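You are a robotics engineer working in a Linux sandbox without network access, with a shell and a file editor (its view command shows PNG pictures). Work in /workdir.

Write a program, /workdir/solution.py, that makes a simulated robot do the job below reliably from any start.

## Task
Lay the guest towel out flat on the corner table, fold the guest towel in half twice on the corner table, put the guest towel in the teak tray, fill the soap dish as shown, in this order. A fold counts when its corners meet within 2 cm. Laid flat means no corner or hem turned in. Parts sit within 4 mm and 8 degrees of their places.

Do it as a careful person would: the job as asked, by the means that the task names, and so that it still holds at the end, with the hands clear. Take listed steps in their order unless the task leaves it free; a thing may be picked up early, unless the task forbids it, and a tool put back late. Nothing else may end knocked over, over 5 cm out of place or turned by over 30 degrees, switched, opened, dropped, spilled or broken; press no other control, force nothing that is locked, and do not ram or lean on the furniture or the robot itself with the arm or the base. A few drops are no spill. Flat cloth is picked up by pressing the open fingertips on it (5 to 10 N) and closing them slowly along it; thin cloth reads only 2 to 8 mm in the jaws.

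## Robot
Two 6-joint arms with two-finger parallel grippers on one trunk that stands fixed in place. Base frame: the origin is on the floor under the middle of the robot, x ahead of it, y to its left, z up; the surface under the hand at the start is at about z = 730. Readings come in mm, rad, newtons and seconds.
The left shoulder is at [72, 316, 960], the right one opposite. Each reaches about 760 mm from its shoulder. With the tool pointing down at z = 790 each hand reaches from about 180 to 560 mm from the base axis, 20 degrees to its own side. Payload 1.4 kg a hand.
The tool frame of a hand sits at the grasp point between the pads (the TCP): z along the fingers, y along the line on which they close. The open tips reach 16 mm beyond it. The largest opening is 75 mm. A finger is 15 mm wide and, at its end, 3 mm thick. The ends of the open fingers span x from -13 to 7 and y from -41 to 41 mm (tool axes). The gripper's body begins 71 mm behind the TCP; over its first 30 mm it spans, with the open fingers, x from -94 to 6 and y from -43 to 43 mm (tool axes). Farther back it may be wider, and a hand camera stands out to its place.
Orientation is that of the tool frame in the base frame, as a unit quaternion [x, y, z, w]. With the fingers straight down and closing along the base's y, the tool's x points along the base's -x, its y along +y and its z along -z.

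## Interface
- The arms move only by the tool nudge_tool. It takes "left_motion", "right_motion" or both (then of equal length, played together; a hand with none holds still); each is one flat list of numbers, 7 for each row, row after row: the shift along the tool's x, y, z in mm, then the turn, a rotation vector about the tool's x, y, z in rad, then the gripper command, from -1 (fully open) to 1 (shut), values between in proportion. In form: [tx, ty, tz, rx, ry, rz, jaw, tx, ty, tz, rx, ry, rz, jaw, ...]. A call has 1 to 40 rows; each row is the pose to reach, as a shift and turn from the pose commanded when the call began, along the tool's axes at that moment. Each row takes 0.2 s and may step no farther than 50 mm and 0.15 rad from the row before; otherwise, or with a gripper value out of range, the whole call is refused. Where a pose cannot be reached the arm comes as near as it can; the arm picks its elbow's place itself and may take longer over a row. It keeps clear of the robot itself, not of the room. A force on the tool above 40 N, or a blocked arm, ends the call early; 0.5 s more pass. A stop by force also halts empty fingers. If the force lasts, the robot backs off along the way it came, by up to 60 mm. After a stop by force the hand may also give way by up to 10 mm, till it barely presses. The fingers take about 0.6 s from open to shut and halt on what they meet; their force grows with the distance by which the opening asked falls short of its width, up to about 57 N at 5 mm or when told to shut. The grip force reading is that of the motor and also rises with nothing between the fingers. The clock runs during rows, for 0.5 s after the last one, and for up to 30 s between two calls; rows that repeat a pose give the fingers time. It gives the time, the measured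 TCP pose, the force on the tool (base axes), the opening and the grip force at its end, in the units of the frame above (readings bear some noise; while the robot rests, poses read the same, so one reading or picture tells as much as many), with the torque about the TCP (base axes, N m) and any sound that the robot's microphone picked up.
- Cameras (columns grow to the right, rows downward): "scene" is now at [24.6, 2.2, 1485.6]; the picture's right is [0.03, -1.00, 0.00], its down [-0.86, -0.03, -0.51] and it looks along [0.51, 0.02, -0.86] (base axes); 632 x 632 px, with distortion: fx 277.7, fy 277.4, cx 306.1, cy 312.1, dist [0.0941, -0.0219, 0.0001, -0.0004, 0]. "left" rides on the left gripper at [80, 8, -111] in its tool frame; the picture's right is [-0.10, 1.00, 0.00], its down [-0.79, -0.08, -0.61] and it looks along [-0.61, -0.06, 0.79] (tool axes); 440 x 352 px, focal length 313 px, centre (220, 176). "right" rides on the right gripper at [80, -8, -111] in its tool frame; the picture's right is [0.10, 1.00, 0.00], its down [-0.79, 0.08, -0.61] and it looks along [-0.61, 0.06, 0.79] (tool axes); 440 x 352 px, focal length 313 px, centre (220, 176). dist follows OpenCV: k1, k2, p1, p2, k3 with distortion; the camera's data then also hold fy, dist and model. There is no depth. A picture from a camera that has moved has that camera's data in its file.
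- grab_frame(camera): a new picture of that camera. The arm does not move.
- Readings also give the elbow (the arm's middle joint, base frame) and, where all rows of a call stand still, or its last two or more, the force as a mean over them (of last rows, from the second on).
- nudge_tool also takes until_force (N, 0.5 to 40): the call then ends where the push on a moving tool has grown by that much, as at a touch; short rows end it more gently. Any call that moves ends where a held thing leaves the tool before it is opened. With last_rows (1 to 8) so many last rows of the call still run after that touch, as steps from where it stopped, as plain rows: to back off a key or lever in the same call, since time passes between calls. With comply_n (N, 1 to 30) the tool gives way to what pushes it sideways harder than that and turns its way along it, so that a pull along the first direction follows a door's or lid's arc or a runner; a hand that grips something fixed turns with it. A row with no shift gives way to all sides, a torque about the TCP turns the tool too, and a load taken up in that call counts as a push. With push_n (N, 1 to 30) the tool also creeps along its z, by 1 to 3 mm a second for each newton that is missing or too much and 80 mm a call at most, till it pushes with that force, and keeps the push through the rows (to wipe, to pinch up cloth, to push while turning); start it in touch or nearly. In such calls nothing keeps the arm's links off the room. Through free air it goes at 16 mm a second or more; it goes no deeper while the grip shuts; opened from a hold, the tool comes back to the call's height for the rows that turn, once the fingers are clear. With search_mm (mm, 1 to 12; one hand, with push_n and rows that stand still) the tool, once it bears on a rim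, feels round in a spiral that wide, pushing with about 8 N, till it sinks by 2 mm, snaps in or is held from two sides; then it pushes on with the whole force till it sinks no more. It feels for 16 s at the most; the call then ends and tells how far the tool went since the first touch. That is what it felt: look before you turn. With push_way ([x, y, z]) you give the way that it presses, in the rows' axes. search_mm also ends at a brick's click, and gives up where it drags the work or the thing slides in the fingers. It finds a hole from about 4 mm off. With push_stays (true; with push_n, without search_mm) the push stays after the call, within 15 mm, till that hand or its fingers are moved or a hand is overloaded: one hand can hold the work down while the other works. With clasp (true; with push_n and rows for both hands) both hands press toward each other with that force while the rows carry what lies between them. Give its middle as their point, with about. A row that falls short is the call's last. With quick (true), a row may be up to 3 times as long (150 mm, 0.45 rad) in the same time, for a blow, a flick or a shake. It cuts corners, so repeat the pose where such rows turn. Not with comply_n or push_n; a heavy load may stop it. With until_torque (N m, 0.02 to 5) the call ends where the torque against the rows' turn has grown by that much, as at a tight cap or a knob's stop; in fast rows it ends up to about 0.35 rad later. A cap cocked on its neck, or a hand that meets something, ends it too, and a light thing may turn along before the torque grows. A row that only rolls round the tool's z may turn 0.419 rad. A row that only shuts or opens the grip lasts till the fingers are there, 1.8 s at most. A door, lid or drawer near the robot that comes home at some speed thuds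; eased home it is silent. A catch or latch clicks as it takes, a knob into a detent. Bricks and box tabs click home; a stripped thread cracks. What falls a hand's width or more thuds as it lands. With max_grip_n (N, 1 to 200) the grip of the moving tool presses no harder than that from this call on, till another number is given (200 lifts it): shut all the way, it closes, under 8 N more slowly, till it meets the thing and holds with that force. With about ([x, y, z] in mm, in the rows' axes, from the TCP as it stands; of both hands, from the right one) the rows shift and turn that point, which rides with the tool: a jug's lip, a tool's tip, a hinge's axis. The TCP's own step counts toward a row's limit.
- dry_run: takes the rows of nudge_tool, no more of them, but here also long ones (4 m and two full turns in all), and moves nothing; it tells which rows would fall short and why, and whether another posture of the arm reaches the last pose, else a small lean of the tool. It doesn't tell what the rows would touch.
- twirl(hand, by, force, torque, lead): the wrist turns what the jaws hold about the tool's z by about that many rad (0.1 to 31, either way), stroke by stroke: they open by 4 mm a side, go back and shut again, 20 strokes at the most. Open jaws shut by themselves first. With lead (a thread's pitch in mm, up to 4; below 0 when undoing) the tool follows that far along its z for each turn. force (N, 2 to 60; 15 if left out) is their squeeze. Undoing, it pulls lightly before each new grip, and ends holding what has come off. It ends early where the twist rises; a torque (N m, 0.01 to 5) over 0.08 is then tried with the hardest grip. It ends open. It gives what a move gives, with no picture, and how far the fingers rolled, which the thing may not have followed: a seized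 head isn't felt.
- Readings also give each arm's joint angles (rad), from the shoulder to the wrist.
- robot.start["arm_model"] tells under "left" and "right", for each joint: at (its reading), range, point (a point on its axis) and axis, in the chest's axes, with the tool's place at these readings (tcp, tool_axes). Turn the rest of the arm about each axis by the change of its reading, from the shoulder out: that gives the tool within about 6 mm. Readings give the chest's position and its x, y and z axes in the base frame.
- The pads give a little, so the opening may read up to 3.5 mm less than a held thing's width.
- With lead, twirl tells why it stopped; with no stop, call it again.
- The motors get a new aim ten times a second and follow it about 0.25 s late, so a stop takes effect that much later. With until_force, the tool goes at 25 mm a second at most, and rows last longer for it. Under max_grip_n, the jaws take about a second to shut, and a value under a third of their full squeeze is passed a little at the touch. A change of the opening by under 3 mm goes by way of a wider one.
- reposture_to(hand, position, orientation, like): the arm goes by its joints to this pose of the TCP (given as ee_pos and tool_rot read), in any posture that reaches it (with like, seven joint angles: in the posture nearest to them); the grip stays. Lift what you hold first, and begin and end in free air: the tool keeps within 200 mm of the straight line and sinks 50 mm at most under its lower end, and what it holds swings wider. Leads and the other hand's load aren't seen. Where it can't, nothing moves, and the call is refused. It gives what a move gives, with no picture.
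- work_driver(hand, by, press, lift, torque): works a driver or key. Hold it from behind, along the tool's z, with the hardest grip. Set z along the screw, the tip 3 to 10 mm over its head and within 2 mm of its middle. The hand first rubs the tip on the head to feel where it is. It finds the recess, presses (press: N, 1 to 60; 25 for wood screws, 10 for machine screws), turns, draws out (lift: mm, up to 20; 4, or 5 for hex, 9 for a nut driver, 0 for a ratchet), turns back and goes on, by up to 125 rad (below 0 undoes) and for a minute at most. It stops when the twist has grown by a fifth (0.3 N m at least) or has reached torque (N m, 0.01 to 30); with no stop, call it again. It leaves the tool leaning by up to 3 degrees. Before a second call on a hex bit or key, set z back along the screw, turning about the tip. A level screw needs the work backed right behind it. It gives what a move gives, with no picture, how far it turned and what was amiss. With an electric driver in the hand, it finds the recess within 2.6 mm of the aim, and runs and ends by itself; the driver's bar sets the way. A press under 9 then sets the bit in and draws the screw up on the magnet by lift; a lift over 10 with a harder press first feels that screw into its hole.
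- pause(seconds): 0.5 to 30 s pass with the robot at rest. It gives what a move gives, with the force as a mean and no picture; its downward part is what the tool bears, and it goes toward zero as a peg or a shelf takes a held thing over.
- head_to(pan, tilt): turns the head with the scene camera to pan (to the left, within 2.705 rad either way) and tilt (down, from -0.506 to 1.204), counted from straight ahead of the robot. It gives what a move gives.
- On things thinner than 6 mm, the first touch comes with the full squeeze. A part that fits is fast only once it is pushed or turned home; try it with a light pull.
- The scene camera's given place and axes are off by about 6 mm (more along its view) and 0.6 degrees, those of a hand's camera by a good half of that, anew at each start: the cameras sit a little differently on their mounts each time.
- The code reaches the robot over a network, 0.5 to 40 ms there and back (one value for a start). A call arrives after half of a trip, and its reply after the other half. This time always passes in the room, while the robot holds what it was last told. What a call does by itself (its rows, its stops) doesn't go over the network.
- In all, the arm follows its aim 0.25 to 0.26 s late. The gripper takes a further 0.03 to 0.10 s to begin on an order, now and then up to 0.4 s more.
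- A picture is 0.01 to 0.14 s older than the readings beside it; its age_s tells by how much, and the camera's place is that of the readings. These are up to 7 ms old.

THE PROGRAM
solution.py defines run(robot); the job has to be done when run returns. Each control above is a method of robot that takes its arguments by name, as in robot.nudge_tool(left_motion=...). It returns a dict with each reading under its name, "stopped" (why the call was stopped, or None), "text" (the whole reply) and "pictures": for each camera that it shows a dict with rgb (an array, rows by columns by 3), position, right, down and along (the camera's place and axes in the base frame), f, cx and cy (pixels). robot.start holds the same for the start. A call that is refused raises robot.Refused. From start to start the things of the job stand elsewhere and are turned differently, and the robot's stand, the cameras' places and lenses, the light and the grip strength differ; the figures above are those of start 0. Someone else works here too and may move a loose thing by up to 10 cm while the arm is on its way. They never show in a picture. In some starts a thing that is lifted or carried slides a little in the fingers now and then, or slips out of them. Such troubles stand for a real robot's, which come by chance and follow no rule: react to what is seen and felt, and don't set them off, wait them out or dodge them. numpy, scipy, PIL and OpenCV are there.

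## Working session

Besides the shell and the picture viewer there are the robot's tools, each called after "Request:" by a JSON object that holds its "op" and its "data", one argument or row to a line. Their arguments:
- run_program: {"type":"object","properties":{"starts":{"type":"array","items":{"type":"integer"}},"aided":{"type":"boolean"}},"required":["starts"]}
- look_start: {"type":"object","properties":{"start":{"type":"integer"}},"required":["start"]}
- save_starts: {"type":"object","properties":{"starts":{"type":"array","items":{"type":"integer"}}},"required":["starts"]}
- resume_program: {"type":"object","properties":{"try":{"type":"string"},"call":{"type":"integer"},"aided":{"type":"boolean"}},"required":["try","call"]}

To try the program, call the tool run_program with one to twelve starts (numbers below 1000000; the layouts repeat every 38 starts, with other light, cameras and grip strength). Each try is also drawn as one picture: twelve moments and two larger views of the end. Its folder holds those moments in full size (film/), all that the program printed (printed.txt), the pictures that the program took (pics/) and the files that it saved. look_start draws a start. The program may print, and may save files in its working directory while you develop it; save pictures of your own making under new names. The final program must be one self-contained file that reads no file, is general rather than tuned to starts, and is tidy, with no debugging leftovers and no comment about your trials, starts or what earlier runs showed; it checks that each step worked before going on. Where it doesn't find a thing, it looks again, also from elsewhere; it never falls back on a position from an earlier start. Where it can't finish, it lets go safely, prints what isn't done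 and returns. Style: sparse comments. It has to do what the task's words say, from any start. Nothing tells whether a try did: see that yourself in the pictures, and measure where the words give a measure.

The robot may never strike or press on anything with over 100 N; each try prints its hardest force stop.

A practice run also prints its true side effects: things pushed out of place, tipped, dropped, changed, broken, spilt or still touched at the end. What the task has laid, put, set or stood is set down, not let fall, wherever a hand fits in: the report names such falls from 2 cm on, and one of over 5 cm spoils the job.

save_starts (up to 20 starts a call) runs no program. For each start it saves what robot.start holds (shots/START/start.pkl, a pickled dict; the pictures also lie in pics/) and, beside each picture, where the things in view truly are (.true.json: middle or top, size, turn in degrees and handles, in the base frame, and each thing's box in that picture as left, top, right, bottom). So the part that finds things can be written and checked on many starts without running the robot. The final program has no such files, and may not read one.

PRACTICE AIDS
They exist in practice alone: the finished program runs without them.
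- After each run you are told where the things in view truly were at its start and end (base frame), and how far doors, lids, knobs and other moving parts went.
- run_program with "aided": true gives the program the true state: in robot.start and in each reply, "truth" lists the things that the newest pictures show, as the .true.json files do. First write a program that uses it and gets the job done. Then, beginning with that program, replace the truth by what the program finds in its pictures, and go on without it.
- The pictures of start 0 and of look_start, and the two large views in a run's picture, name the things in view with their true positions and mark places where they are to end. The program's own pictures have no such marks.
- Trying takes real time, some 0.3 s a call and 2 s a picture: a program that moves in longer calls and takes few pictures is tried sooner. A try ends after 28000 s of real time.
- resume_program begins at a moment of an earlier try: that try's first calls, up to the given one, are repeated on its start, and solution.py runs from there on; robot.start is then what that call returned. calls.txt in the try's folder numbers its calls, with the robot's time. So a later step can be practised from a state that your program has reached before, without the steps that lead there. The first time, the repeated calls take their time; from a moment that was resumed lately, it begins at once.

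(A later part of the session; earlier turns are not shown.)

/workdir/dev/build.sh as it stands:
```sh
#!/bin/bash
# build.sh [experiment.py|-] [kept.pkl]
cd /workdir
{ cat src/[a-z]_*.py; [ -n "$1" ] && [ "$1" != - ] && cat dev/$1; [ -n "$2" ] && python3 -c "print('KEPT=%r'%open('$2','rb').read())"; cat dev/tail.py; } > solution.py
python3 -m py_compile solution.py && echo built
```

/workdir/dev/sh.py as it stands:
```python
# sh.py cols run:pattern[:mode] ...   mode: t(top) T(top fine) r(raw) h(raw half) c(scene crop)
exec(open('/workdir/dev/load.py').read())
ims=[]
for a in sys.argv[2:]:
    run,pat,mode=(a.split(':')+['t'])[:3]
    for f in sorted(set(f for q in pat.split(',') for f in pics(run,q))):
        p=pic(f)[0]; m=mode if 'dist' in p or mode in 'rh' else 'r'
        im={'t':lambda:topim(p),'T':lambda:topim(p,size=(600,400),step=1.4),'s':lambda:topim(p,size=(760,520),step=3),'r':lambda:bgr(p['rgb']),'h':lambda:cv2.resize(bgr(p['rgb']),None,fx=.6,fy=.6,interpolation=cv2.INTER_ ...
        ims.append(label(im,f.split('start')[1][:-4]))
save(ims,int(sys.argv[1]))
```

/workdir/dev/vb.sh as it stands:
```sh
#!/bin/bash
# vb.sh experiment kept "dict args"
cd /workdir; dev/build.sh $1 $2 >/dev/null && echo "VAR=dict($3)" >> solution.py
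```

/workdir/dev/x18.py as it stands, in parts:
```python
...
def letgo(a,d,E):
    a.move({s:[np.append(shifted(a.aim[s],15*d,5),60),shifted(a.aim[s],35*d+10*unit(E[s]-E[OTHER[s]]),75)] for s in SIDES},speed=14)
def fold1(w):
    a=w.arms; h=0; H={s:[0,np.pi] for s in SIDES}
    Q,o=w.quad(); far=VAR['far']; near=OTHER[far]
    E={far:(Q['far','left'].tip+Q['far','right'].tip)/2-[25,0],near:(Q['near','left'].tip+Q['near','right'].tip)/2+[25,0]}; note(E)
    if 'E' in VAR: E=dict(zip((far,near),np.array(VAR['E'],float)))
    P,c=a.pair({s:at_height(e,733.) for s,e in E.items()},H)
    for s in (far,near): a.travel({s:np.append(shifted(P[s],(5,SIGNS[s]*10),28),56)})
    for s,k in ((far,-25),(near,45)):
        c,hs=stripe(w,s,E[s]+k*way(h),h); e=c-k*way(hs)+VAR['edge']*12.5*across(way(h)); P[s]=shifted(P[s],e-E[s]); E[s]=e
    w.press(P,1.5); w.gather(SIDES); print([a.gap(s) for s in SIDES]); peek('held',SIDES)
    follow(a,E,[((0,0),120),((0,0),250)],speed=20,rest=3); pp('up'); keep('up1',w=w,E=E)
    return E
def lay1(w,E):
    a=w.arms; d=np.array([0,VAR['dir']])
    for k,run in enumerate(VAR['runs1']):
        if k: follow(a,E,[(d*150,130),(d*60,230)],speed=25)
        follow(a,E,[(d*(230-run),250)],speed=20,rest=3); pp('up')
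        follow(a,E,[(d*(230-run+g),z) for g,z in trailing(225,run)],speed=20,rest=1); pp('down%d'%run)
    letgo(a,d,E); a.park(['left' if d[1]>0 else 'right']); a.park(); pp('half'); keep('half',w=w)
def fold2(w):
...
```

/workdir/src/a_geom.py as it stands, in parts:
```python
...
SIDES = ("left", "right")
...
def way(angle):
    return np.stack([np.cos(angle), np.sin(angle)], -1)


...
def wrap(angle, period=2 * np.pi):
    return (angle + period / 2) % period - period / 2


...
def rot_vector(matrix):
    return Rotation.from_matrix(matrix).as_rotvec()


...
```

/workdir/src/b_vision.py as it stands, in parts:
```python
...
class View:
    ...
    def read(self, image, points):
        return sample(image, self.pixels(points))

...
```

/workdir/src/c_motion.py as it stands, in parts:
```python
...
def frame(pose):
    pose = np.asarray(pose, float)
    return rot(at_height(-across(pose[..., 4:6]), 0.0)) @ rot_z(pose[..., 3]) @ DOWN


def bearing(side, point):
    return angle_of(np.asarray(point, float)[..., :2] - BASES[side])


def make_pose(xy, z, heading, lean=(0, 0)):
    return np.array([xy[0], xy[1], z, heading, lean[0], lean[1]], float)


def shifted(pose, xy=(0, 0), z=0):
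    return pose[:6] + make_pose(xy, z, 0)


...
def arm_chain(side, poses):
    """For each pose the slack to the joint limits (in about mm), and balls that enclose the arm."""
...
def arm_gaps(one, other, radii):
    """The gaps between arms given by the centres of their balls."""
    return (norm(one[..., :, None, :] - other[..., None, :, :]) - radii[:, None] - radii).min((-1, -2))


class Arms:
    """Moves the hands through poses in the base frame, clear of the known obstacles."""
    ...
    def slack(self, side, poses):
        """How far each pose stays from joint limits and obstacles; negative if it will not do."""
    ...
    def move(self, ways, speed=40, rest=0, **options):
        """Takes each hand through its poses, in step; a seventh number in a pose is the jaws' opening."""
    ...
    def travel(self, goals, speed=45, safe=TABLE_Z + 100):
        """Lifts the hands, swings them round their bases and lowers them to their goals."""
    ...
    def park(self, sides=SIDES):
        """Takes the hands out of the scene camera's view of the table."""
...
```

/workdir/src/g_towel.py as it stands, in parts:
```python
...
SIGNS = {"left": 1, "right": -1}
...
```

```bash
cd /workdir; cut -c1-200 runs/045*/log.txt | head -42; python3 dev/sh.py 4 045:001,008,009,010,015:c 045:002,003,006,007:h
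```

```text
73 pic p001_s [[268,284,733],[266,-211,742],[551,-212,733],[483,272,734]] 0.94 751.0
# {'left': array([517.4,  36.1]), 'right': array([288.6,  35.2])}
74 t140  l n19 [525.4  41.9 778.4] [ 0 14 -2] F [10 -4 -1] g 55.1
75 t144  r n18 [308.5  -6.5 864.1] [ 0  7 -3] F [-2 -1  1] g 55.4 !! None ['right hand out of reach, approached as far as the arm can: row 15 (row 15: the arm would meet the other arm; short by 5.0 mm
76 pic p002_l
# stripe -3.25 0.0 0.36
77 pic p003_r
# stripe -4.0 1.15 0.5
78 t145  l n9 [525.6  41.7 777.2] [ 0 14 -2] F [-2  2  0] g 55.1 r n9 [307.8  -6.  861.6] [ 0  6 -3] F [-1 -2  0] g 55.4 !! None ['right hand out of reach, approached as far as the arm can: row 1 (row
79 t146  l n1 [523.7  41.2 769.7] [ 0 14 -2] F [ 6 -2  0] g 55.1 r n1 [303.4  -1.5 857.3] [ 0  5 -3] F [-1 -1  0] g 55.4 !! None ['left hand out of reach, approached as far as the arm can: row 1 (row 
80 t147  l n1 [523.7  41.7 769.3] [ 0 14 -2] F [1 0 0] g 55.1 r n1 [303.5  -1.8 857.2] [ 0  5 -3] F [-1  0  0] g 55.4 !! stopped in row 1 (left hand): the arm was blocked (arm near the other arm); the
81 t149  l n10 [531.8  39.4 748.6] [ 0 16 -2] F [0 1 4] g 55.1 r n10 [304.4   2.2 751.7] [ 0  5 -3] F [-2 -2  9] g 55.1
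82 pic p004_l_press
83 pic p005_r_press
84 t151  l n6 [530.4  37.2 748.5] [ 0 16 -3] F [ 9 -4  2] g 3.8 r n6 [306.6   8.1 751.4] [ 0  6 -1] F [1 2 6] g 6.2
85 t152  l n3 [521.2  43.4 777.5] [ 0 14 -1] F [ 3 -2 -2] g 3.8 r n3 [301.2  -0.6 780.3] [ 0  4 -3] F [ 1  2 -1] g 3.8
86 pic p006_l_held
87 pic p007_r_held
# pair 0.18 [521  41 870   0  17  -9] [281  37 870   0   8   0]
# pair 0.49 [519  44 998   0  25 -19] [ 280   34 1000    0   11   10]
88 t156  l n15 [514.2  46.8 991.1] [  0  21 -18] F [-1 -1 -2] g 3.8 r n15 [283.   31.1 993.8] [ 0 11  8] F [ 1  0 -1] g 3.8
89 pic p008_s_up [[276,102,733],[241,38,774],[509,39,750],[526,19,750]] 0.12 993.0
# [[276.0, 102.0, 733.0], [241.0, 38.0, 774.0], [509.0, 39.0, 750.0], [526.0, 19.0, 750.0]]
@ keep up1 call 89
# pair 0.44 [518  14 998   0  28 -19] [ 281    4 1000    0    8   10]
90 t158  l n5 [513.9  17.8 996.5] [  0  25 -18] F [0 1 1] g 3.8 r n5 [283.4   1.6 996.7] [0 8 8] F [1 1 0] g 3.8
91 pic p009_s_up [[281,51,733],[233,-8,779],[516,-7,757],[546,1,756]] 0.1 1000.0
# [[281.0, 51.0, 733.0], [233.0, -8.0, 779.0], [516.0, -7.0, 757.0], [546.0, 1.0, 756.0]]
# pair 0.43 [518  14 986   0  28 -19] [281   4 989   0   8  10]
# pair 0.42 [518 -49 939   0  28 -19] [281 -57 942   0   8   5]
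# pair 0.53 [ 517 -126  870    0   31  -24] [ 281 -135  874    0    8    5]
# pair 0.64 [ 517 -167  802    0   31  -29] [ 282 -178  807    0    5    5]
# pair 0.70 [ 518 -182  745    0   31  -34] [ 284 -193  750    0    0    5]
92 t163  l n19 [ 519.6 -185.5  756.3] [  0  29 -33] F [-2  3  4] g 3.8 r n19 [ 286.8 -192.7  756. ] [0 0 5] F [0 0 5] g 3.8
93 pic p010_s_down200 [[273,33,733],[247,-102,734],[516,-23,733],[565,-11,733]] 0.49 766.0
# [[273.0, 33.0, 733.0], [247.0, -102.0, 734.0], [516.0, -23.0, 733.0], [565.0, -11.0, 733.0]]
# pair 0.52 [ 519 -103  877    0   25  -29] [ 283 -113  880    0    2    5]
# pair 0.43 [519 -14 977   0  25 -24] [282 -23 980   0   5   5]
94 t167  l n13 [513.8 -14.2 974.9] [  0  22 -24] F [-8  5 -3] g 3.8 r n13 [281.8 -26.4 981.3] [0 5 5] F [-3 -4 -2] g 3.8
# pair 0.35 [520 114 999   0  20 -19] [ 280  104 1000    0   11   10]
95 t169  l n10 [517.  113.4 995.5] [  0  16 -20] F [1 0 0] g 3.8 r n10 [ 283.1  100.2 1000.2] [ 0 11  9] F [ 0 -2 -1] g 3.8
96 pic p011_s_up [[272,79,733],[243,103,779],[507,111,754],[542,96,751]] 0.09 997.0
```

View /workdir/v/s.png

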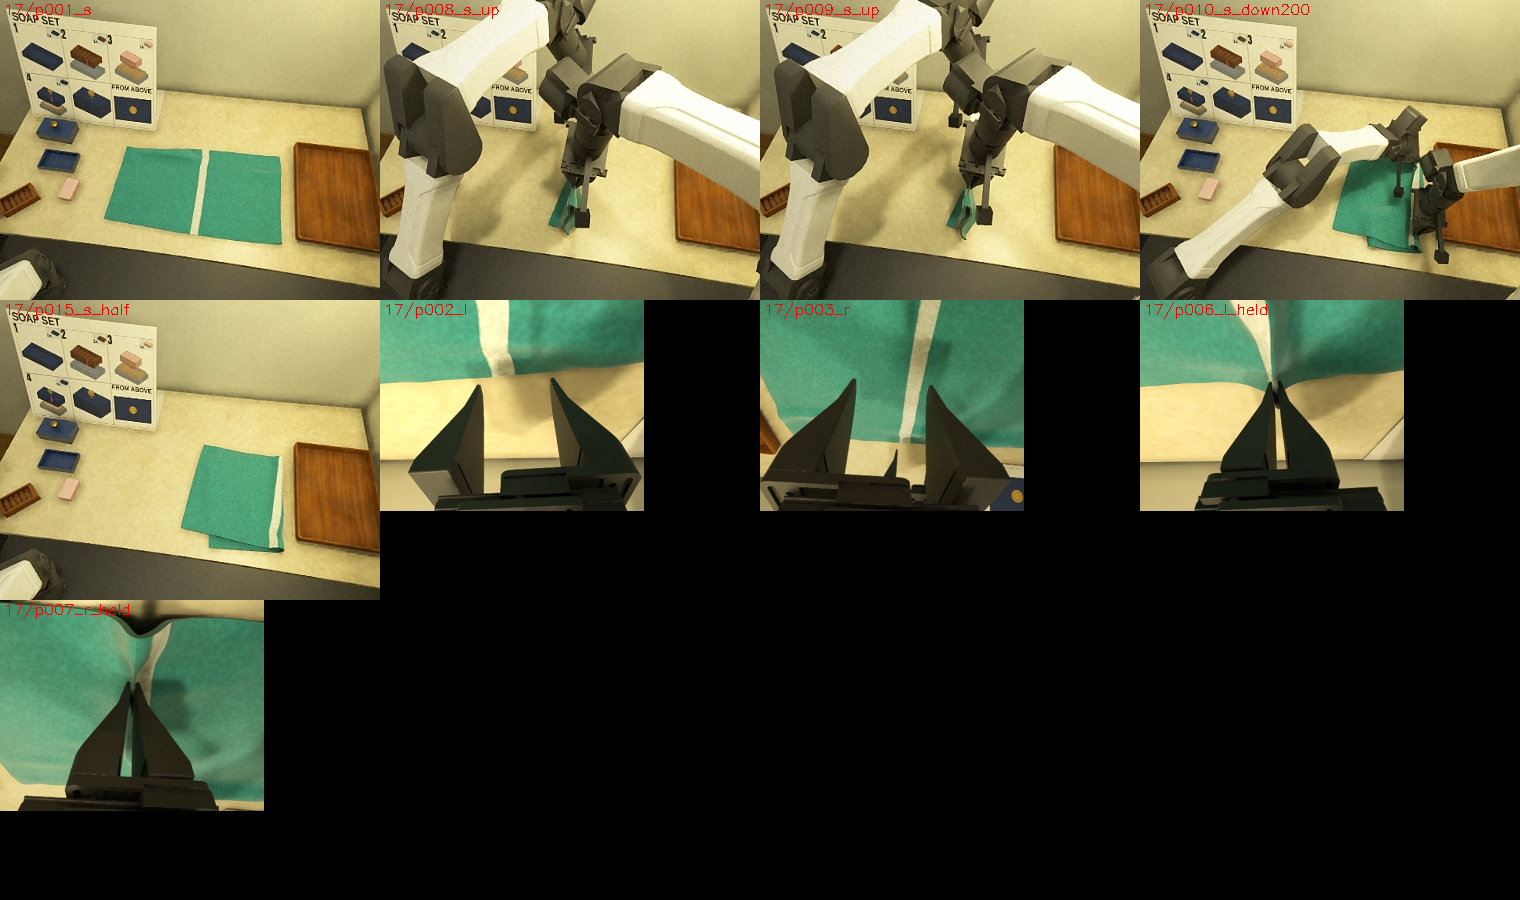

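```bash
cd /workdir; python3 - <<'E'
s=open('dev/x18.py').read()
s=s.replace("    for s in (far,near): a.travel({s:np.append(shifted(P[s],(5,SIGNS[s]*10),28),56)})\n","    a.travel({s:np.append(shifted(P[s],(0,SIGNS[s]*80),28),56) for s in P}); assert a.move({s:shifted(P[s],(5,SIGNS[s]*10),28) for s in P},speed=25,rest=1)\n")
s=s.replace("letgo(a,d,E); a.park(['left' if d[1]>0 else 'right']); a.park()","letgo(a,d,E); a.move({s:shifted(a.aim[s],(0,SIGNS[s]*70)) for s in SIDES}); a.park()")
open('dev/x18.py','w').write(s)
E
dev/vb.sh x18.py runs/020_start17/keep_flat.pkl "do='abcd',far='left',E=[[526,30],[284,30]],edge=1,dir=1,runs1=(200,300,260)"
```

```text
(no output)
```

Request:
{"op": "resume_program", "data": {
  "try": "020_start17",
  "call": 72,
  "aided": true
}}

```text
start 17: the program ran to its end; ended at 232 s after 69 calls; force stops 0; side effects: none; picture: runs/046_start17/film.png
truly, at the start (base frame, mm): guest towel middle [376.0, 196.0, 753.0], its own corners [[378.0, 302.0, 733.0], [349.0, 139.0, 733.0], [409.0, 27.0, 733.0], [420.0, 320.0, 733.0]], 23% lying open; corner table top [495.0, 80.0, 730.0], turned -90.0 degrees; vanity tray top [439.0, -254.0, 736.0], turned -74.0 degrees; soap drainer middle [289.0, 532.0, 741.0], turned 136.0 degrees; soap bar middle [341.0, 408.0, 740.0], turned -4.0 degrees; dish lid middle [541.0, 511.0, 756.0], turned -94.0 degrees; soap dish middle [432.0, 470.0, 738.0], turned -90.0 degrees; teak tray middle [439.0, -254.0, 744.0], turned -74.0 degrees
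truly, at the end (base frame, mm): guest towel middle [342.0, 83.0, 755.0], its own corners [[414.0, 47.0, 733.0], [362.0, 7.0, 733.0], [451.0, 13.0, 733.0], [434.0, 59.0, 733.0]], 19% lying open; corner table top [495.0, 80.0, 730.0], turned -90.0 degrees; vanity tray top [439.0, -362.0, 736.0], turned -91.0 degrees; soap drainer middle [289.0, 532.0, 741.0], turned 136.0 degrees; soap bar middle [341.0, 408.0, 740.0], turned -4.0 degrees; dish lid middle [541.0, 511.0, 756.0], turned -94.0 degrees
[4.3, 4.1]
up [ 21 -34 -10] [27 -2  3] [287 -21  -9] max 314
up [ 21 -33 -10] [27 -2  3] [285 -24 -13] max 313
down200 [ 20 -70   5] [ 20 -30   0] [288 -27   0] max 313
up [ 24 -30 -13] [26  2  6] [289 -11  -8] max 315
down300 [ 23 -23   8] [21 -5  0] [294  -1   0] max 315
up [ 22 -35 -14] [ 26 -12   5] [291 -20 -13] max 318
down260 [ 23 -27   5] [21 -5  0] [297  -6   0] max 318
half [ 24 -25  12] [20 -4  0] [297  -8  -1] max 317
[10.3, 8.1]
up [ -5 -37  40] [ -8 -16 -12] [27 15 -7] max 77
down200 [-34 -27   0] [ 14 -25   0] [34  0  0] max 82
up [-15 -40  33] [-11 -19 -18] [25 12 -4] max 75
down110 [-33 -32   0] [ 18 -37   0] [35 14  0] max 86
up [-17 -45  30] [-14 -25 -19] [25 17 -4] max 82
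down150 [-45 -36   1] [ 19 -45   0] [25 20  1] max 89
q [-52 -40   0] [ 17 -46   0] [20 12  0] max 89
calls 141 sim 231.5 real 465
```

```bash
cd /workdir; cut -c1-170 runs/046*/log.txt | head -24; python3 dev/sh.py 3 046:004,005,006,007:r 046:015,028:T
```

```text
73 pic p001_s [[268,284,733],[266,-211,742],[551,-212,733],[483,272,734]] 0.94 751.0
# {'left': array([517.4,  36.1]), 'right': array([288.6,  35.2])}
74 t140  l n18 [521.2 110.3 780.8] [ 0 14 -2] F [0 0 0] g 55.1 r n18 [284.9 -51.2 779.2] [ 0  0 -3] F [-2 -1  2] g 55.4
75 t141  l n4 [530.   39.5 782.5] [ 0 14 -2] F [ 4 -1  1] g 55.1 r n4 [293.   21.5 778.3] [ 0  0 -3] F [-1 -1  1] g 55.4
76 pic p002_l
# stripe -1.88 -0.29 0.31
77 pic p003_r
# stripe -3.5 1.15 0.5
78 t143  l n3 [516.9  44.5 759.9] [ 0 13 -2] F [ 1  0 -1] g 55.1 r n3 [281.2  37.6 766.9] [ 0  0 -4] F [ 1 -1  0] g 55.4
79 t144  l n1 [521.5  41.1 766.5] [ 0 14 -2] F [-6  4  0] g 55.1 r n1 [284.1  39.7 764.9] [ 0  0 -3] F [-2 -1  1] g 55.4
80 t144  l n1 [522.7  40.3 768.8] [ 0 14 -1] F [-8  6  2] g 55.1 r n1 [283.5  39.2 763.5] [ 0  0 -3] F [-3 -6  1] g 55.4
81 t146  l n4 [525.7  37.9 748.8] [ 0 15 -2] F [-1  1  4] g 55.1 r n4 [283.5  41.8 752.5] [ 0 -1 -2] F [ 0 -1  8] g 55.1
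82 pic p004_l_press
83 pic p005_r_press
84 t147  l n6 [527.7  37.3 748.3] [ 0 15 -2] F [-1  0  2] g 4.3 r n6 [284.8  47.3 752.1] [ 0 -1 -1] F [0 1 6] g 6.5
85 t149  l n3 [520.8  40.7 775.4] [ 0 14 -1] F [ 1  0 -1] g 4.3 r n3 [282.7  39.6 781.3] [ 0 -1 -3] F [ 0  1 -1] g 4.1
86 pic p006_l_held
87 pic p007_r_held
# pair 0.21 [521  43 870   0  17  -9] [281  38 870   0   8   0]
# pair 0.48 [519  45 998   0  25 -19] [ 280   35 1000    0   11    9]
88 t153  l n15 [518.9  45.8 992.8] [  0  22 -18] F [-1 -1  0] g 4.3 r n15 [281.   33.4 994.2] [ 0 11  8] F [ 0  0 -2] g 4.1
89 pic p008_s_up [[241,58,757],[262,24,747],[555,35,751],[528,37,748]] 0.09 994.0
# [[241.0, 58.0, 757.0], [262.0, 24.0, 747.0], [555.0, 35.0, 751.0], [528.0, 37.0, 748.0]]
@ keep up1 call 89
```

View /workdir/v/s.png

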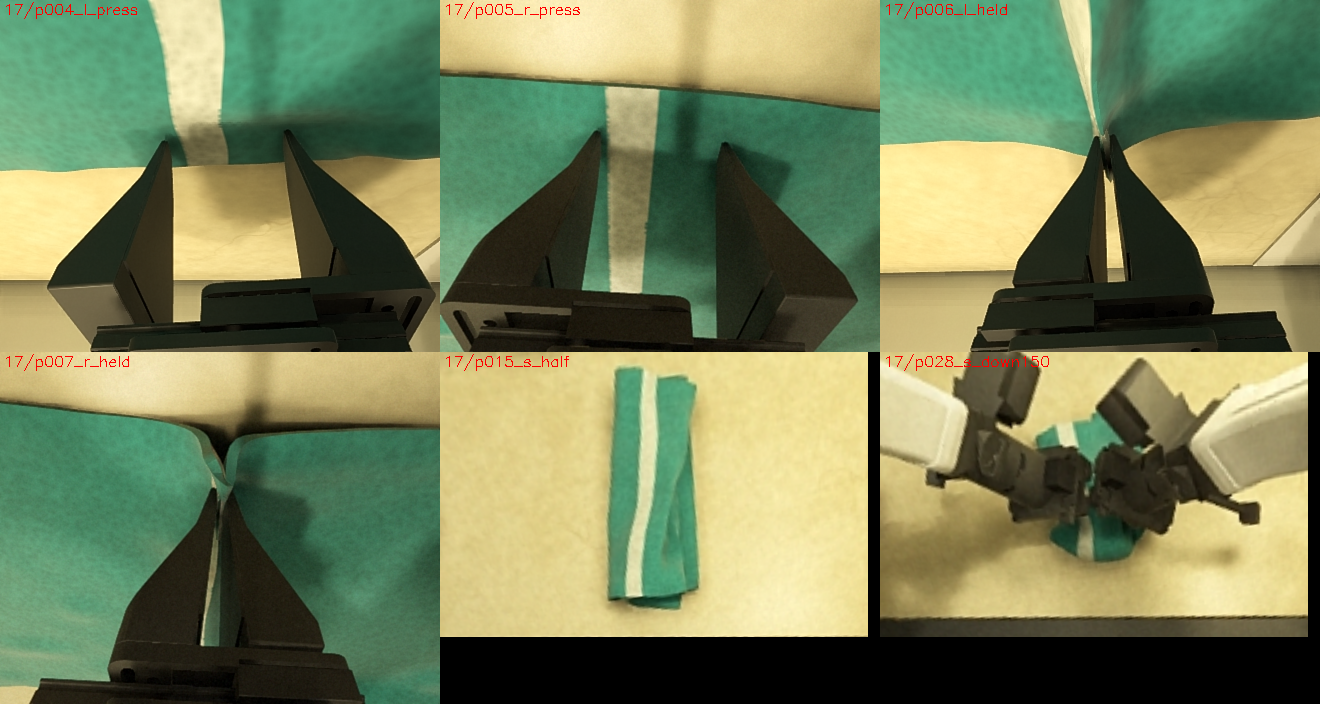

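```bash
cd /workdir; for r in runs/02[1-9]* runs/03*; do echo "== $r"; grep -v "^calls\|File\|^ \|Trace" $r/printed.txt | cut -c1-110 | tr -d '.' | tr -s ' ' | head -9; done
```

```text
== runs/021_start17
95
held 3-0 [-7 1 6] 2-1 [7 2 5] 1-0 [ -1 -441 0] max 442
q 3-0 [ 5 20 2] 2-1 [19 17 7] 1-0 [-18 -14 3] max 41
== runs/022_start17
py", line 1079, in experiment
<run_path>Trouble: the towel is not in the fingers

== runs/023_start17
73
held 3-0 [-7 1 6] 2-1 [5 0 4] 1-0 [ -34 -490 0] max 491
up 3-0 [-7 1 6] 2-1 [25 10 14] 1-0 [ -56 -351 249] max 433
down 3-0 [-7 0 6] 2-1 [19 6 -2] 1-0 [-82 -58 22] max 102
open 3-0 [-7 1 6] 2-1 [ 17 2 -10] 1-0 [-80 -51 29] max 99
q 3-0 [-7 1 6] 2-1 [30 4 -4] 1-0 [-87 -50 33] max 105
== runs/024_start17
103
held 3-0 [-7 2 6] 2-1 [8 2 5] 1-0 [ -1 -406 0] max 408
q 3-0 [ 0 25 0] 2-1 [ 7 -3 9] 1-0 [18 12 0] max 31
push0 3-0 [ 1 18 1] 2-1 [ 8 -3 19] 1-0 [17 7 3] max 34
push1 3-0 [ 0 16 6] 2-1 [ 7 -5 17] 1-0 [18 7 6] max 34
push2 3-0 [ 1 12 2] 2-1 [ 7 -6 13] 1-0 [19 4 9] max 34
back 3-0 [ 1 21 0] 2-1 [ 4 -4 16] 1-0 [14 5 6] max 34
== runs/025_start17
86
held 3-0 [-7 2 6] 2-1 [7 3 5] 1-0 [ 1 -408 0] max 410
up 3-0 [-16 28 -5] 2-1 [-28 -38 29] 1-0 [-10 -14 -2] max 88
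down 3-0 [-2 10 11] 2-1 [ -8 -62 0] 1-0 [-31 -25 0] max 104
q 3-0 [-2 9 11] 2-1 [ -9 -63 0] 1-0 [-31 -24 0] max 103
149
held 3-0 [-5 7 10] 2-1 [-18 -78 0] 1-0 [ 1 -6 -1] max 92
up 3-0 [ 1 12 13] 2-1 [35 -5 17] 1-0 [ -4 -11 -8] max 41
down 3-0 [ 3 -4 8] 2-1 [ 40 -43 0] 1-0 [ 0 -1 -5] max 59
== runs/026_start17
89
held 3-0 [-7 1 6] 2-1 [5 6 4] 1-0 [ -4 -414 0] max 415
up 3-0 [ 1 2 14] 2-1 [ 5 -33 15] 1-0 [-5 -5 1] max 41
down 3-0 [ 6 -9 3] 2-1 [ 31 -42 4] 1-0 [-10 -5 -5] max 52
q 3-0 [ 6 -8 3] 2-1 [ 31 -43 3] 1-0 [-10 -4 -5] max 53
162
held 3-0 [ 6 -9 3] 2-1 [ 27 -43 3] 1-0 [-9 -4 -5] max 50
up 3-0 [ 8 -1 14] 2-1 [ 9 -16 14] 1-0 [-9 -6 -6] max 26
down 3-0 [ 9 -8 1] 2-1 [ 21 -37 0] 1-0 [-6 -3 -5] max 43
== runs/027_start17
46
held 3-0 [-7 1 6] 2-1 [-3 -6 13] 1-0 [ -1 -441 -1] max 448
up 3-0 [-5 -5 6] 2-1 [110 13 238] 1-0 [-120 -363 34] max 443
down 3-0 [-5 -5 6] 2-1 [ 84 216 20] 1-0 [-110 -274 21] max 296
open 3-0 [-5 -5 6] 2-1 [ 87 213 3] 1-0 [-108 -275 20] max 296
q 3-0 [-4 -5 6] 2-1 [ 63 270 16] 1-0 [-108 -275 20] max 296
== runs/028_start17
84
held 3-0 [-7 0 6] 2-1 [12 11 28] 1-0 [ -8 -450 0] max 450
up 3-0 [-7 1 6] 2-1 [13 6 33] 1-0 [ -12 -311 196] max 381
down 3-0 [-7 1 6] 2-1 [12 19 13] 1-0 [ -22 -109 22] max 113
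open 3-0 [-7 0 6] 2-1 [13 24 9] 1-0 [ -20 -104 23] max 108
q 3-0 [-7 0 6] 2-1 [ 7 74 15] 1-0 [ -20 -103 24] max 107
== runs/029_start17
89
held 3-0 [-7 2 6] 2-1 [8 1 5] 1-0 [ 0 -405 0] max 407
long 0
up 3-0 [-4 11 10] 2-1 [-17 -27 -4] 1-0 [ -4 -10 11] max 51
short 0
up 3-0 [ 0 12 10] 2-1 [-35 -24 -1] 1-0 [ -8 -10 7] max 63
comb 0
up 3-0 [ 5 14 10] 2-1 [-18 -22 0] 1-0 [-13 -13 8] max 60
long -02
== runs/030_start17
95
held 3-0 [-7 2 6] 2-1 [7 2 5] 1-0 [ -1 -407 0] max 409
long -035
up 3-0 [4 5 8] 2-1 [ 26 -26 22] 1-0 [ 5 -11 5] max 55
short -035
up 3-0 [4 3 9] 2-1 [ 24 -35 23] 1-0 [ 5 -9 6] max 60
mid -035
up 3-0 [ 7 4 10] 2-1 [ 37 -18 29] 1-0 [ 0 -14 0] max 56
long 0
== runs/031_start17
81
up 3-0 [-21 10] 2-1 [ 26 -19] 1-0 [-14 -5 -10] max 47
down 3-0 [-1 61] 2-1 [25 -4] 1-0 [-15 -4 -2] max 69
down 3-0 [ 2 14] 2-1 [33 8] 1-0 [-21 -7 -1] max 33
q 3-0 [ 3 14] 2-1 [33 9] 1-0 [-20 -8 0] max 34
== runs/032_start17
, line 1110, in experiment
<run_path>Trouble: the towel is not in the fingers

== runs/033_start17
[43, 35]
half [ 43 -218 9] [ 301 -124 0] [295 -6 0] max 329
npy", line 1122, in fold2
<run_path>Trouble: the towel is not in the fingers

== runs/034_start17
half 3-0 [-8 -5] 2-1 [-5 -4] 1-0 [ 314 -378 0] max 492
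[81, 78]
up 3-0 [-12 -5] 2-1 [18 -8] 1-0 [-10 -20 -15] max 30
down 3-0 [-21 13] 2-1 [ 15 -26] 1-0 [ -1 -24 0] max 72
up 3-0 [-12 -6] 2-1 [24 3] 1-0 [-19 -22 -15] max 32
down 3-0 [-13 -5] 2-1 [23 4] 1-0 [-20 -21 -16] max 33
up 3-0 [-13 -5] 2-1 [23 5] 1-0 [-20 -21 -15] max 29
down 3-0 [-14 -5] 2-1 [23 4] 1-0 [-21 -20 -15] max 29
q 3-0 [-17 3] 2-1 [28 20] 1-0 [-12 -26 -2] max 34
== runs/035_start17
npy", line 1117, in fold1
<run_path>Trouble: the towel is not in the fingers

== runs/036_start17
38
54
up [ 14 -123 5] [309 -93 3] [295 -13 0] max 322
down [ 16 -93 4] [306 -36 8] [291 -28 3] max 308
half [ 24 -142 1] [308 -59 5] [293 -16 0] max 313
npy", line 1134, in fold2
<run_path>Trouble: the towel is not in the fingers

== runs/037_start17
0 158(-42) 186(-44) 226(-9) 134(-42) 186(-32) 230(3) 186(15) 182(0) 226(-5)?
-20 138(-44) 182(-49) 222(-13)? 134(-24)? 182(-14) 230(15) 182(19) 174(-7) 226(-7)?
20 154(-47) 174(-48) 222(-13)? 142(-47) 178(-44) 226(0) 178(0) 182(-1) 230(-4)
-45 134(-28)? 178(-29) 222(0)? 134(-23)? 174(-26) 198(-12) 170(16) 162(-31)? 226(7)?
45 174(-15) 162(-38)? 222(0)? 138(-49) 162(-50) 210(-9) 158(-13) 174(-25) 246(23)
-90 134(-23)? 162(-42)? 222(-7)? 134(-3)? 134(0) 162(4) 134(-1)? 162(-40)? 226(26)?
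== runs/038_start17
0 750 155dy 250dy 280dy 300dy 310dy
0 790 165dy 165dy 180dy 290dy 315dy
0 850 350r) 165dy 170dy 170dy 170dy
0 900 350r) 155ne 155ne 155ne 155ne
157 750 205dy 225dy 235dy 235dy 265dy
157 790 200dy 225dy 235dy 245dy 250dy
157 850 200dy 205dy 210dy 220dy 240dy
157 900 155ne 155ne 155ne 155ne 155ne
== runs/039_start17
:
TypeError: cannot unpack non-iterable NoneType object
```

```bash
cd /workdir; grep -n -A9 "down260" runs/046*/log.txt | cut -c1-230; grep -B8 "down260" runs/046*/log.txt | cut -c1-200; python3 dev/sh.py 3 046:010,012,014:c; grep -l "spread()" dev/x*.py; cat dev/x8.py
```

```text
65:103 pic p014_s_down260 [[234,43,733],[257,16,738],[552,32,733],[531,37,733]] 0.16 952.0
66-# [[234.0, 43.0, 733.0], [257.0, 16.0, 738.0], [552.0, 32.0, 733.0], [531.0, 37.0, 733.0]]
67-104 t172  l n11 [521.9 101.8 948.3] [  0  15 -11] F [ 0 -1  0] g 24.0 r n11 [280.4  84.3 957.6] [-1 11  6] F [ 0 -1  0] g 23.8 !! None ['right hand out of reach, approached as far as the arm can: row 2 (row 2: the arm would mee
68-105 t173  l n2 [523.3 173.6 951.8] [  0  15 -11] F [ 8 -2  2] g 59.9 r n2 [282.3  15.8 953.7] [-1 11  6] F [4 6 2] g 59.7
69-106 t177  l n15 [ 327.2  488.7 1212.4] [34 68 46] F [0 0 0] g 59.9 r n15 [ 393.3 -300.9 1208. ] [ 0 88  0] F [1 1 1] g 59.7
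70-107 t177 reposture_to l n0 [ 331.9  486.2 1211.1] [34 69 46] F [0 0 1] g 59.9
71-108 t178 reposture_to r n0 [ 390.3 -301.3 1209.3] [ 0 85  0] F [-2  2 -4] g 59.7
72-109 pic p015_s_half [[235,43,734],[259,18,746],[552,31,733],[532,35,733]] 0.24 779.0
73-# [[235.0, 43.0, 734.0], [259.0, 18.0, 746.0], [552.0, 31.0, 733.0], [532.0, 35.0, 733.0]]
74-@ keep half call 109
101 pic p013_s_up [[238,37,764],[260,2,750],[555,5,756],[529,17,751]] 0.09 998.0
# [[238.0, 37.0, 764.0], [260.0, 2.0, 750.0], [555.0, 5.0, 756.0], [529.0, 17.0, 751.0]]
# pair 0.43 [519  15 986   0  25 -20] [281   5 989   0   8   9]
# pair 0.23 [521 112 941   0  17 -10] [280 106 941   0  11   4]
# pair 0.16 [523 201 874   0   8  -5] [280 195 874   0  14   9]
# pair 0.21 [524 249 807   0   5   0] [281 241 806   0   8  19]
# pair 0.38 [522 270 750   0  11   0] [283 260 748   0   0  30]
102 t171  l n23 [521.3  94.8 948.8] [  0  15 -11] F [1 0 1] g 4.3 r n23 [280.1  78.8 955.6] [ 0 10  5] F [3 3 1] g 4.1 !! None ['right hand out of reach, approached as far as the arm can: row 6 (row 6
103 pic p014_s_down260 [[234,43,733],[257,16,738],[552,32,733],[531,37,733]] 0.16 952.0
dev/x1.py
dev/x8.py
def side_view(w,s,xy,h,name):
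    a=w.arms; a.travel({s:np.append(make_pose(np.array(xy)-70*way(h),770,h,0.5*way(h)),75)}); peek(name,[s])
def fold2(w):
    a=w.arms; b=w.bench; site=w.site
    Q,o=w.quad(); c=np.mean([q.tip for q in Q.values()],0); h=angle_of(Q['near','left'].tip-Q['near','right'].tip)-np.pi/2
    s='right'; P=make_pose(c,TOUCH_Z+3,h)
    a.travel({s:np.append(shifted(P,z=25),70)}); v=b.look(s)
    m=(1-v.colours['teal'])*ramp(v.light,-1.5,-1)*v.clear
    def sc(t):
        t=np.asarray(t)[...,None,:]; u,d=product(np.linspace(-45,45,19),[-16,-13,-7,-4,4,7,13,16]).T
        pts=c+way(h+t[...,1])*u[:,None]+across(way(h))*(d+t[...,0])[...,None]
        return (v.read(m,at_height(pts,738))*np.sign(10-abs(d))).mean(-1)
    T=product(np.arange(-35,36,2),np.arange(-3,4)*.05); t,val=climb(sc,T[sc(T).argmax()],[1,.02]); note('stripe',t[0],np.degrees(t[1]),val)
    P=make_pose(c+across(way(h))*t[0],TOUCH_Z+3,h+t[1]); w.press({s:P},1.5); note('miss',a.pose(s)-P); w.gather([s]); peek('held',[s])
    w.trail({s:make_pose(site.world((0,170)),TOUCH_Z+7,site.yaw)},site.axes[1],220,320)
def experiment(robot):
    b=Bench(robot); b.survey(); a=b.arms
    b.calibrate('left','dish'); b.calibrate('right','tray'); b.refresh()
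    site=choose_site(b); home=b.things['tray']
    note('site',site.centre,b.table.local(site.centre),{n:int(site.gap(r)) for n,r in b.things.items()})
    if site.gap(home)<CLEARANCE: slide_tray(b,tray_berth(b,site))
    w=Towel(b,site); keep('heap',w=w,home=home); w.spread(); keep('edge',w=w,home=home); w.lay(); keep('flat',w=w,home=home)
    w.fold_lengthwise(); K=tw(); K=K[np.argsort(K[:,1])]
    side_view(w,'left',K[3,:2]-[50,0],-1.57,'end'); a.park(); peek('half'); pairs('half'); keep('half',w=w,home=home)
    fold2(w); a.park(); peek('quarter'); pairs('quarter'); keep('quarter',w=w,home=home)
    side_view(w,'right',tw().mean(0)[:2]-[50,0],1.57,'end')
```

View /workdir/v/s.png

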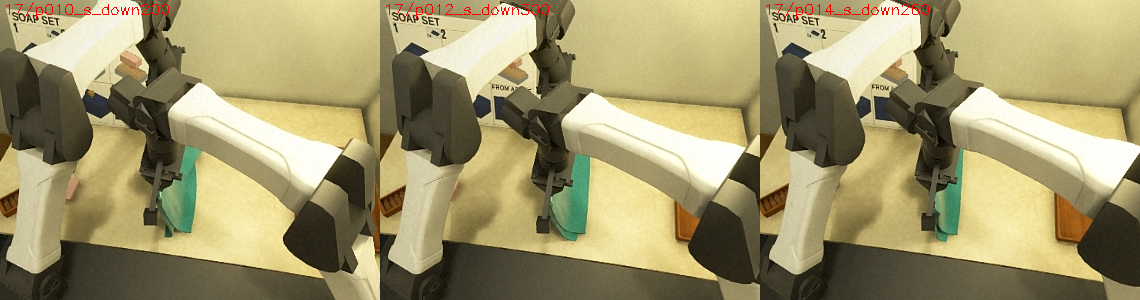

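```bash
cd /workdir; cat dev/x15.py dev/t_guard.py; grep -h "!!" runs/046*/log.txt | head -1 | cut -c130-900
```

```text
import re
def experiment(robot):
    a=Arms(robot); out=[]; rng=np.random.default_rng(0); a.park()
    def probe(s,P):
        ax=frame(a.aim[s]); rows=np.hstack([(P[:,:3]-a.aim[s][:3])@ax,rot_vector(ax.T@frame(P)),np.full((len(P),1),-.6)])
        t=robot._r.dry_run(**{s+'_motion':rows.ravel().tolist()})['text']; m=re.search(r'\(row (\d+): ([^;]*);',t)
        return (int(m.group(1))-1,m.group(2)) if m else (len(P)-1,'none')
    a.travel({'right':make_pose((380,30),900,0)})
    for h in (0,1.57):
      for z in (750,790,850,900):
        row=[]
        for lean in (-.3,0,.2,.4,.6):
            X=np.linspace(350,155,40); k,why=probe('right',np.array([make_pose((x,30 if h==0 else -130),z,h,(lean,0)) for x in X])); row.append('%d%s'%(X[k],why[-2:]))
        print(h,z,*row)
    for n in range(24):
        a.park(['left']); h=rng.uniform(-.6,1.6)
        N=make_pose((rng.uniform(290,380),rng.uniform(-120,60)),rng.uniform(880,980),h,rng.uniform(-.2,.2,2)); a.travel({'right':N}); N=a.aim['right'][:6]
        a.travel({'left':make_pose((450,330),920,0)}); got=0
        for t in range(400):
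            ang=rng.uniform(-.1,1.6); hf=rng.uniform(-1.7,.9); z=N[2]+rng.uniform(-30,30); lean=rng.uniform(-.1,.6)*way(hf)+rng.uniform(-.15,.15,2)
            P=np.array([make_pose(N[:2]+d*way(ang),z,hf,lean) for d in np.linspace(290,95,40)]); P=P[arm_chain('left',P)[0]>3]
            if len(P)<25: continue
            k,why=probe('left',P); out.append((N,P,k,why)); got+=1
            if got>=12: break
    _pk.dump(out,open('probe.pkl','wb'))
exec(open('load.py').read())
from collections import Counter
D=pickle.load(open('../runs/038_start17/probe.pkl','rb')); print(Counter(d[3] for d in D))
def frames(side,P):
    _,C,_=arm_chain(side,P); wrist=C[:,-2]; elbow=2*C[:,-1]-wrist; ax=frame(P); palm=P[:,:3]-166.3*ax[:,:,2]-44*ax[:,:,0]
    out=at_height(way(bearing(side,palm)),0.); aside=np.cross(UP,out); link=unit(palm-wrist); fore=unit(wrist-elbow)
    return P[:,:3],ax,palm,wrist,link,np.cross(link,aside),fore,np.cross(fore,aside)
def balls(F,p):
    t,ax,palm,wrist,link,ln,fore,fn=F
    H=np.array([(80,0,-111),(p[1],0,p[2]),(-44,0,-125),(-12,42,-50),(-12,-42,-50),(-3,28,0),(-3,-28,0),(p[14],p[15],-86),(p[14],-p[15],-86)]); R=[p[0],p[3],p[4],p[13],p[13],14,14,p[16],p[16]]
    C=[*(t[:,None]+H@ax.transpose(0,2,1)).transpose(1,0,2),palm,palm+p[6]*ln+p[17]*link,wrist,wrist-60*fore+p[10]*fn,wrist-120*fore+2*p[10]*fn,wrist+p[11]*ln+p[18]*link]
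    return np.stack(C,1),np.array(R+[p[5],p[7],p[8],p[9],p[9],p[12]])
hit=[d for d in D if 'other' in d[3] and d[2]>0]; free=[(d[0],d[1][k]) for d in D for k in range(max(d[2]-12,0),d[2]-1,3)]
FH=frames('left',np.array([d[1][d[2]] for d in hit])),frames('right',np.array([d[0] for d in hit]))
FF=frames('left',np.array([d[1] for d in free])),frames('right',np.array([d[0] for d in free]))
def gap(F,p,arg=False):
    (A,r),(B,_)=balls(F[0],p),balls(F[1],p); G=(norm(A[:,:,None]-B[:,None])-r[:,None]-r).reshape(len(A),-1)
    return [tuple(sorted(divmod(int(k),len(r)))) for k in G.argmin(1)] if arg else G.min(1)
def old(L,N):
    _,A,r=arm_chain('left',L); _,B,_=arm_chain('right',N); return (norm(A[:,:,None]-B[:,None])-r[:,None]-r).min((1,2))
print(len(hit),'old',np.percentile(old(np.array([d[1][d[2]] for d in hit]),np.array([d[0] for d in hit])),[0,10,50,90,100]))
p0=np.array([15,-70,-86,20,32,35,45,35,35,30,10,40,25,15,-15,30,20,0,20.]); rng=np.random.default_rng(0); res=[]
for k in range(12):
    r=least_squares(lambda p:np.r_[gap(FH,p),np.minimum(gap(FF,p),0),.1*(p-p0)],p0+rng.normal(0,7,len(p0)),loss='soft_l1',f_scale=3); res.append((r.cost,r.x))
c,p=min(res,key=lambda r:r[0]); print(c,p); print(np.percentile(gap(FH,p),[0,10,50,90,100]),Counter(gap(FH,p,True)))
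['left hand out of reach, approached as far as the arm can: row 5 (row 5: the arm would meet the other arm; short by 9.0 mm and 0.017 rad)', 'right hand out of reach, approached as far as the arm can: row 5 (row 5: the arm would meet the other arm; short by 9.0 mm and 0.017 rad)']
```

```bash
cd /workdir; cat > dev/x19.py <<'E'
import re
def experiment(robot):
    a=Arms(robot); out=[]; rng=np.random.default_rng(int(robot.start['pictures']['scene']['rgb'].sum())); a.park()
    a.travel({s:make_pose((380,SIGNS[s]*260),1000,-SIGNS[s]*.5) for s in SIDES}); t0=_tm.time()
    while len(out)<500 and _tm.time()-t0<900:
        ang=rng.choice([rng.uniform(-.15,.5),rng.uniform(.5,1.6)],p=[.6,.4]); c=np.array([rng.uniform(340,500),rng.uniform(-200,280),rng.uniform(735,1000)])
        if rng.random()<.5: ang=np.pi-ang; c[1]*=-1
        D=np.linspace(360,60,61); P={}
        for s in SIDES:
            for t in range(30):
                b=bearing(s,c); h=b+wrap(ang+rng.integers(2)*np.pi+rng.normal(0,.15)-b); lean=rng.normal(0,.2,2)+way(b)*rng.uniform(0,.5)
                Q=np.array([make_pose(c[:2]+SIGNS[s]*d/2*way(ang),c[2]+16,h,lean) for d in D[[0,-1]]]); Q=np.linspace(*Q,61); ok=a.slack(s,Q)>3
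                if ok.sum()>25: break
            P[s]=Q,ok
        (_,A,r),(_,B,_)=[arm_chain(s,P[s][0]) for s in SIDES]; g=arm_gaps(A,B,r)
        k=np.flatnonzero(P['left'][1]&P['right'][1]&(g<55)&(np.minimum.accumulate(g)>-30))[:35]
        if len(k)<6 or g[k[0]]<15 or g[k].min()>30: continue
        M={}
        for s in SIDES:
            Q=P[s][0][k]; W=np.vstack([np.linspace(a.aim[s][:6],shifted(Q[0],(0,SIGNS[s]*70)),4)[1:],shifted(Q[0],(0,SIGNS[s]*30)),Q[:1],Q]); ax=frame(a.aim[s])
            M[s+'_motion']=np.hstack([(W[:,:3]-a.aim[s][:3])@ax,rot_vector(ax.T@frame(W)),np.full((len(W),1),-.6)]).ravel().tolist()
        try: t=robot._r.dry_run(**M)['text']
        except robot.Refused: continue
        m=sorted((int(n)-6,w) for n,w in re.findall(r'\(row (\d+): ([^;]*);',t))
        out.append((P['left'][0][k],P['right'][0][k],*(m[0] if m else (len(k),'none'))))
    _pk.dump(out,open('probe.pkl','wb')); print(len(out))
E
dev/build.sh x19.py
```

```text
built
```

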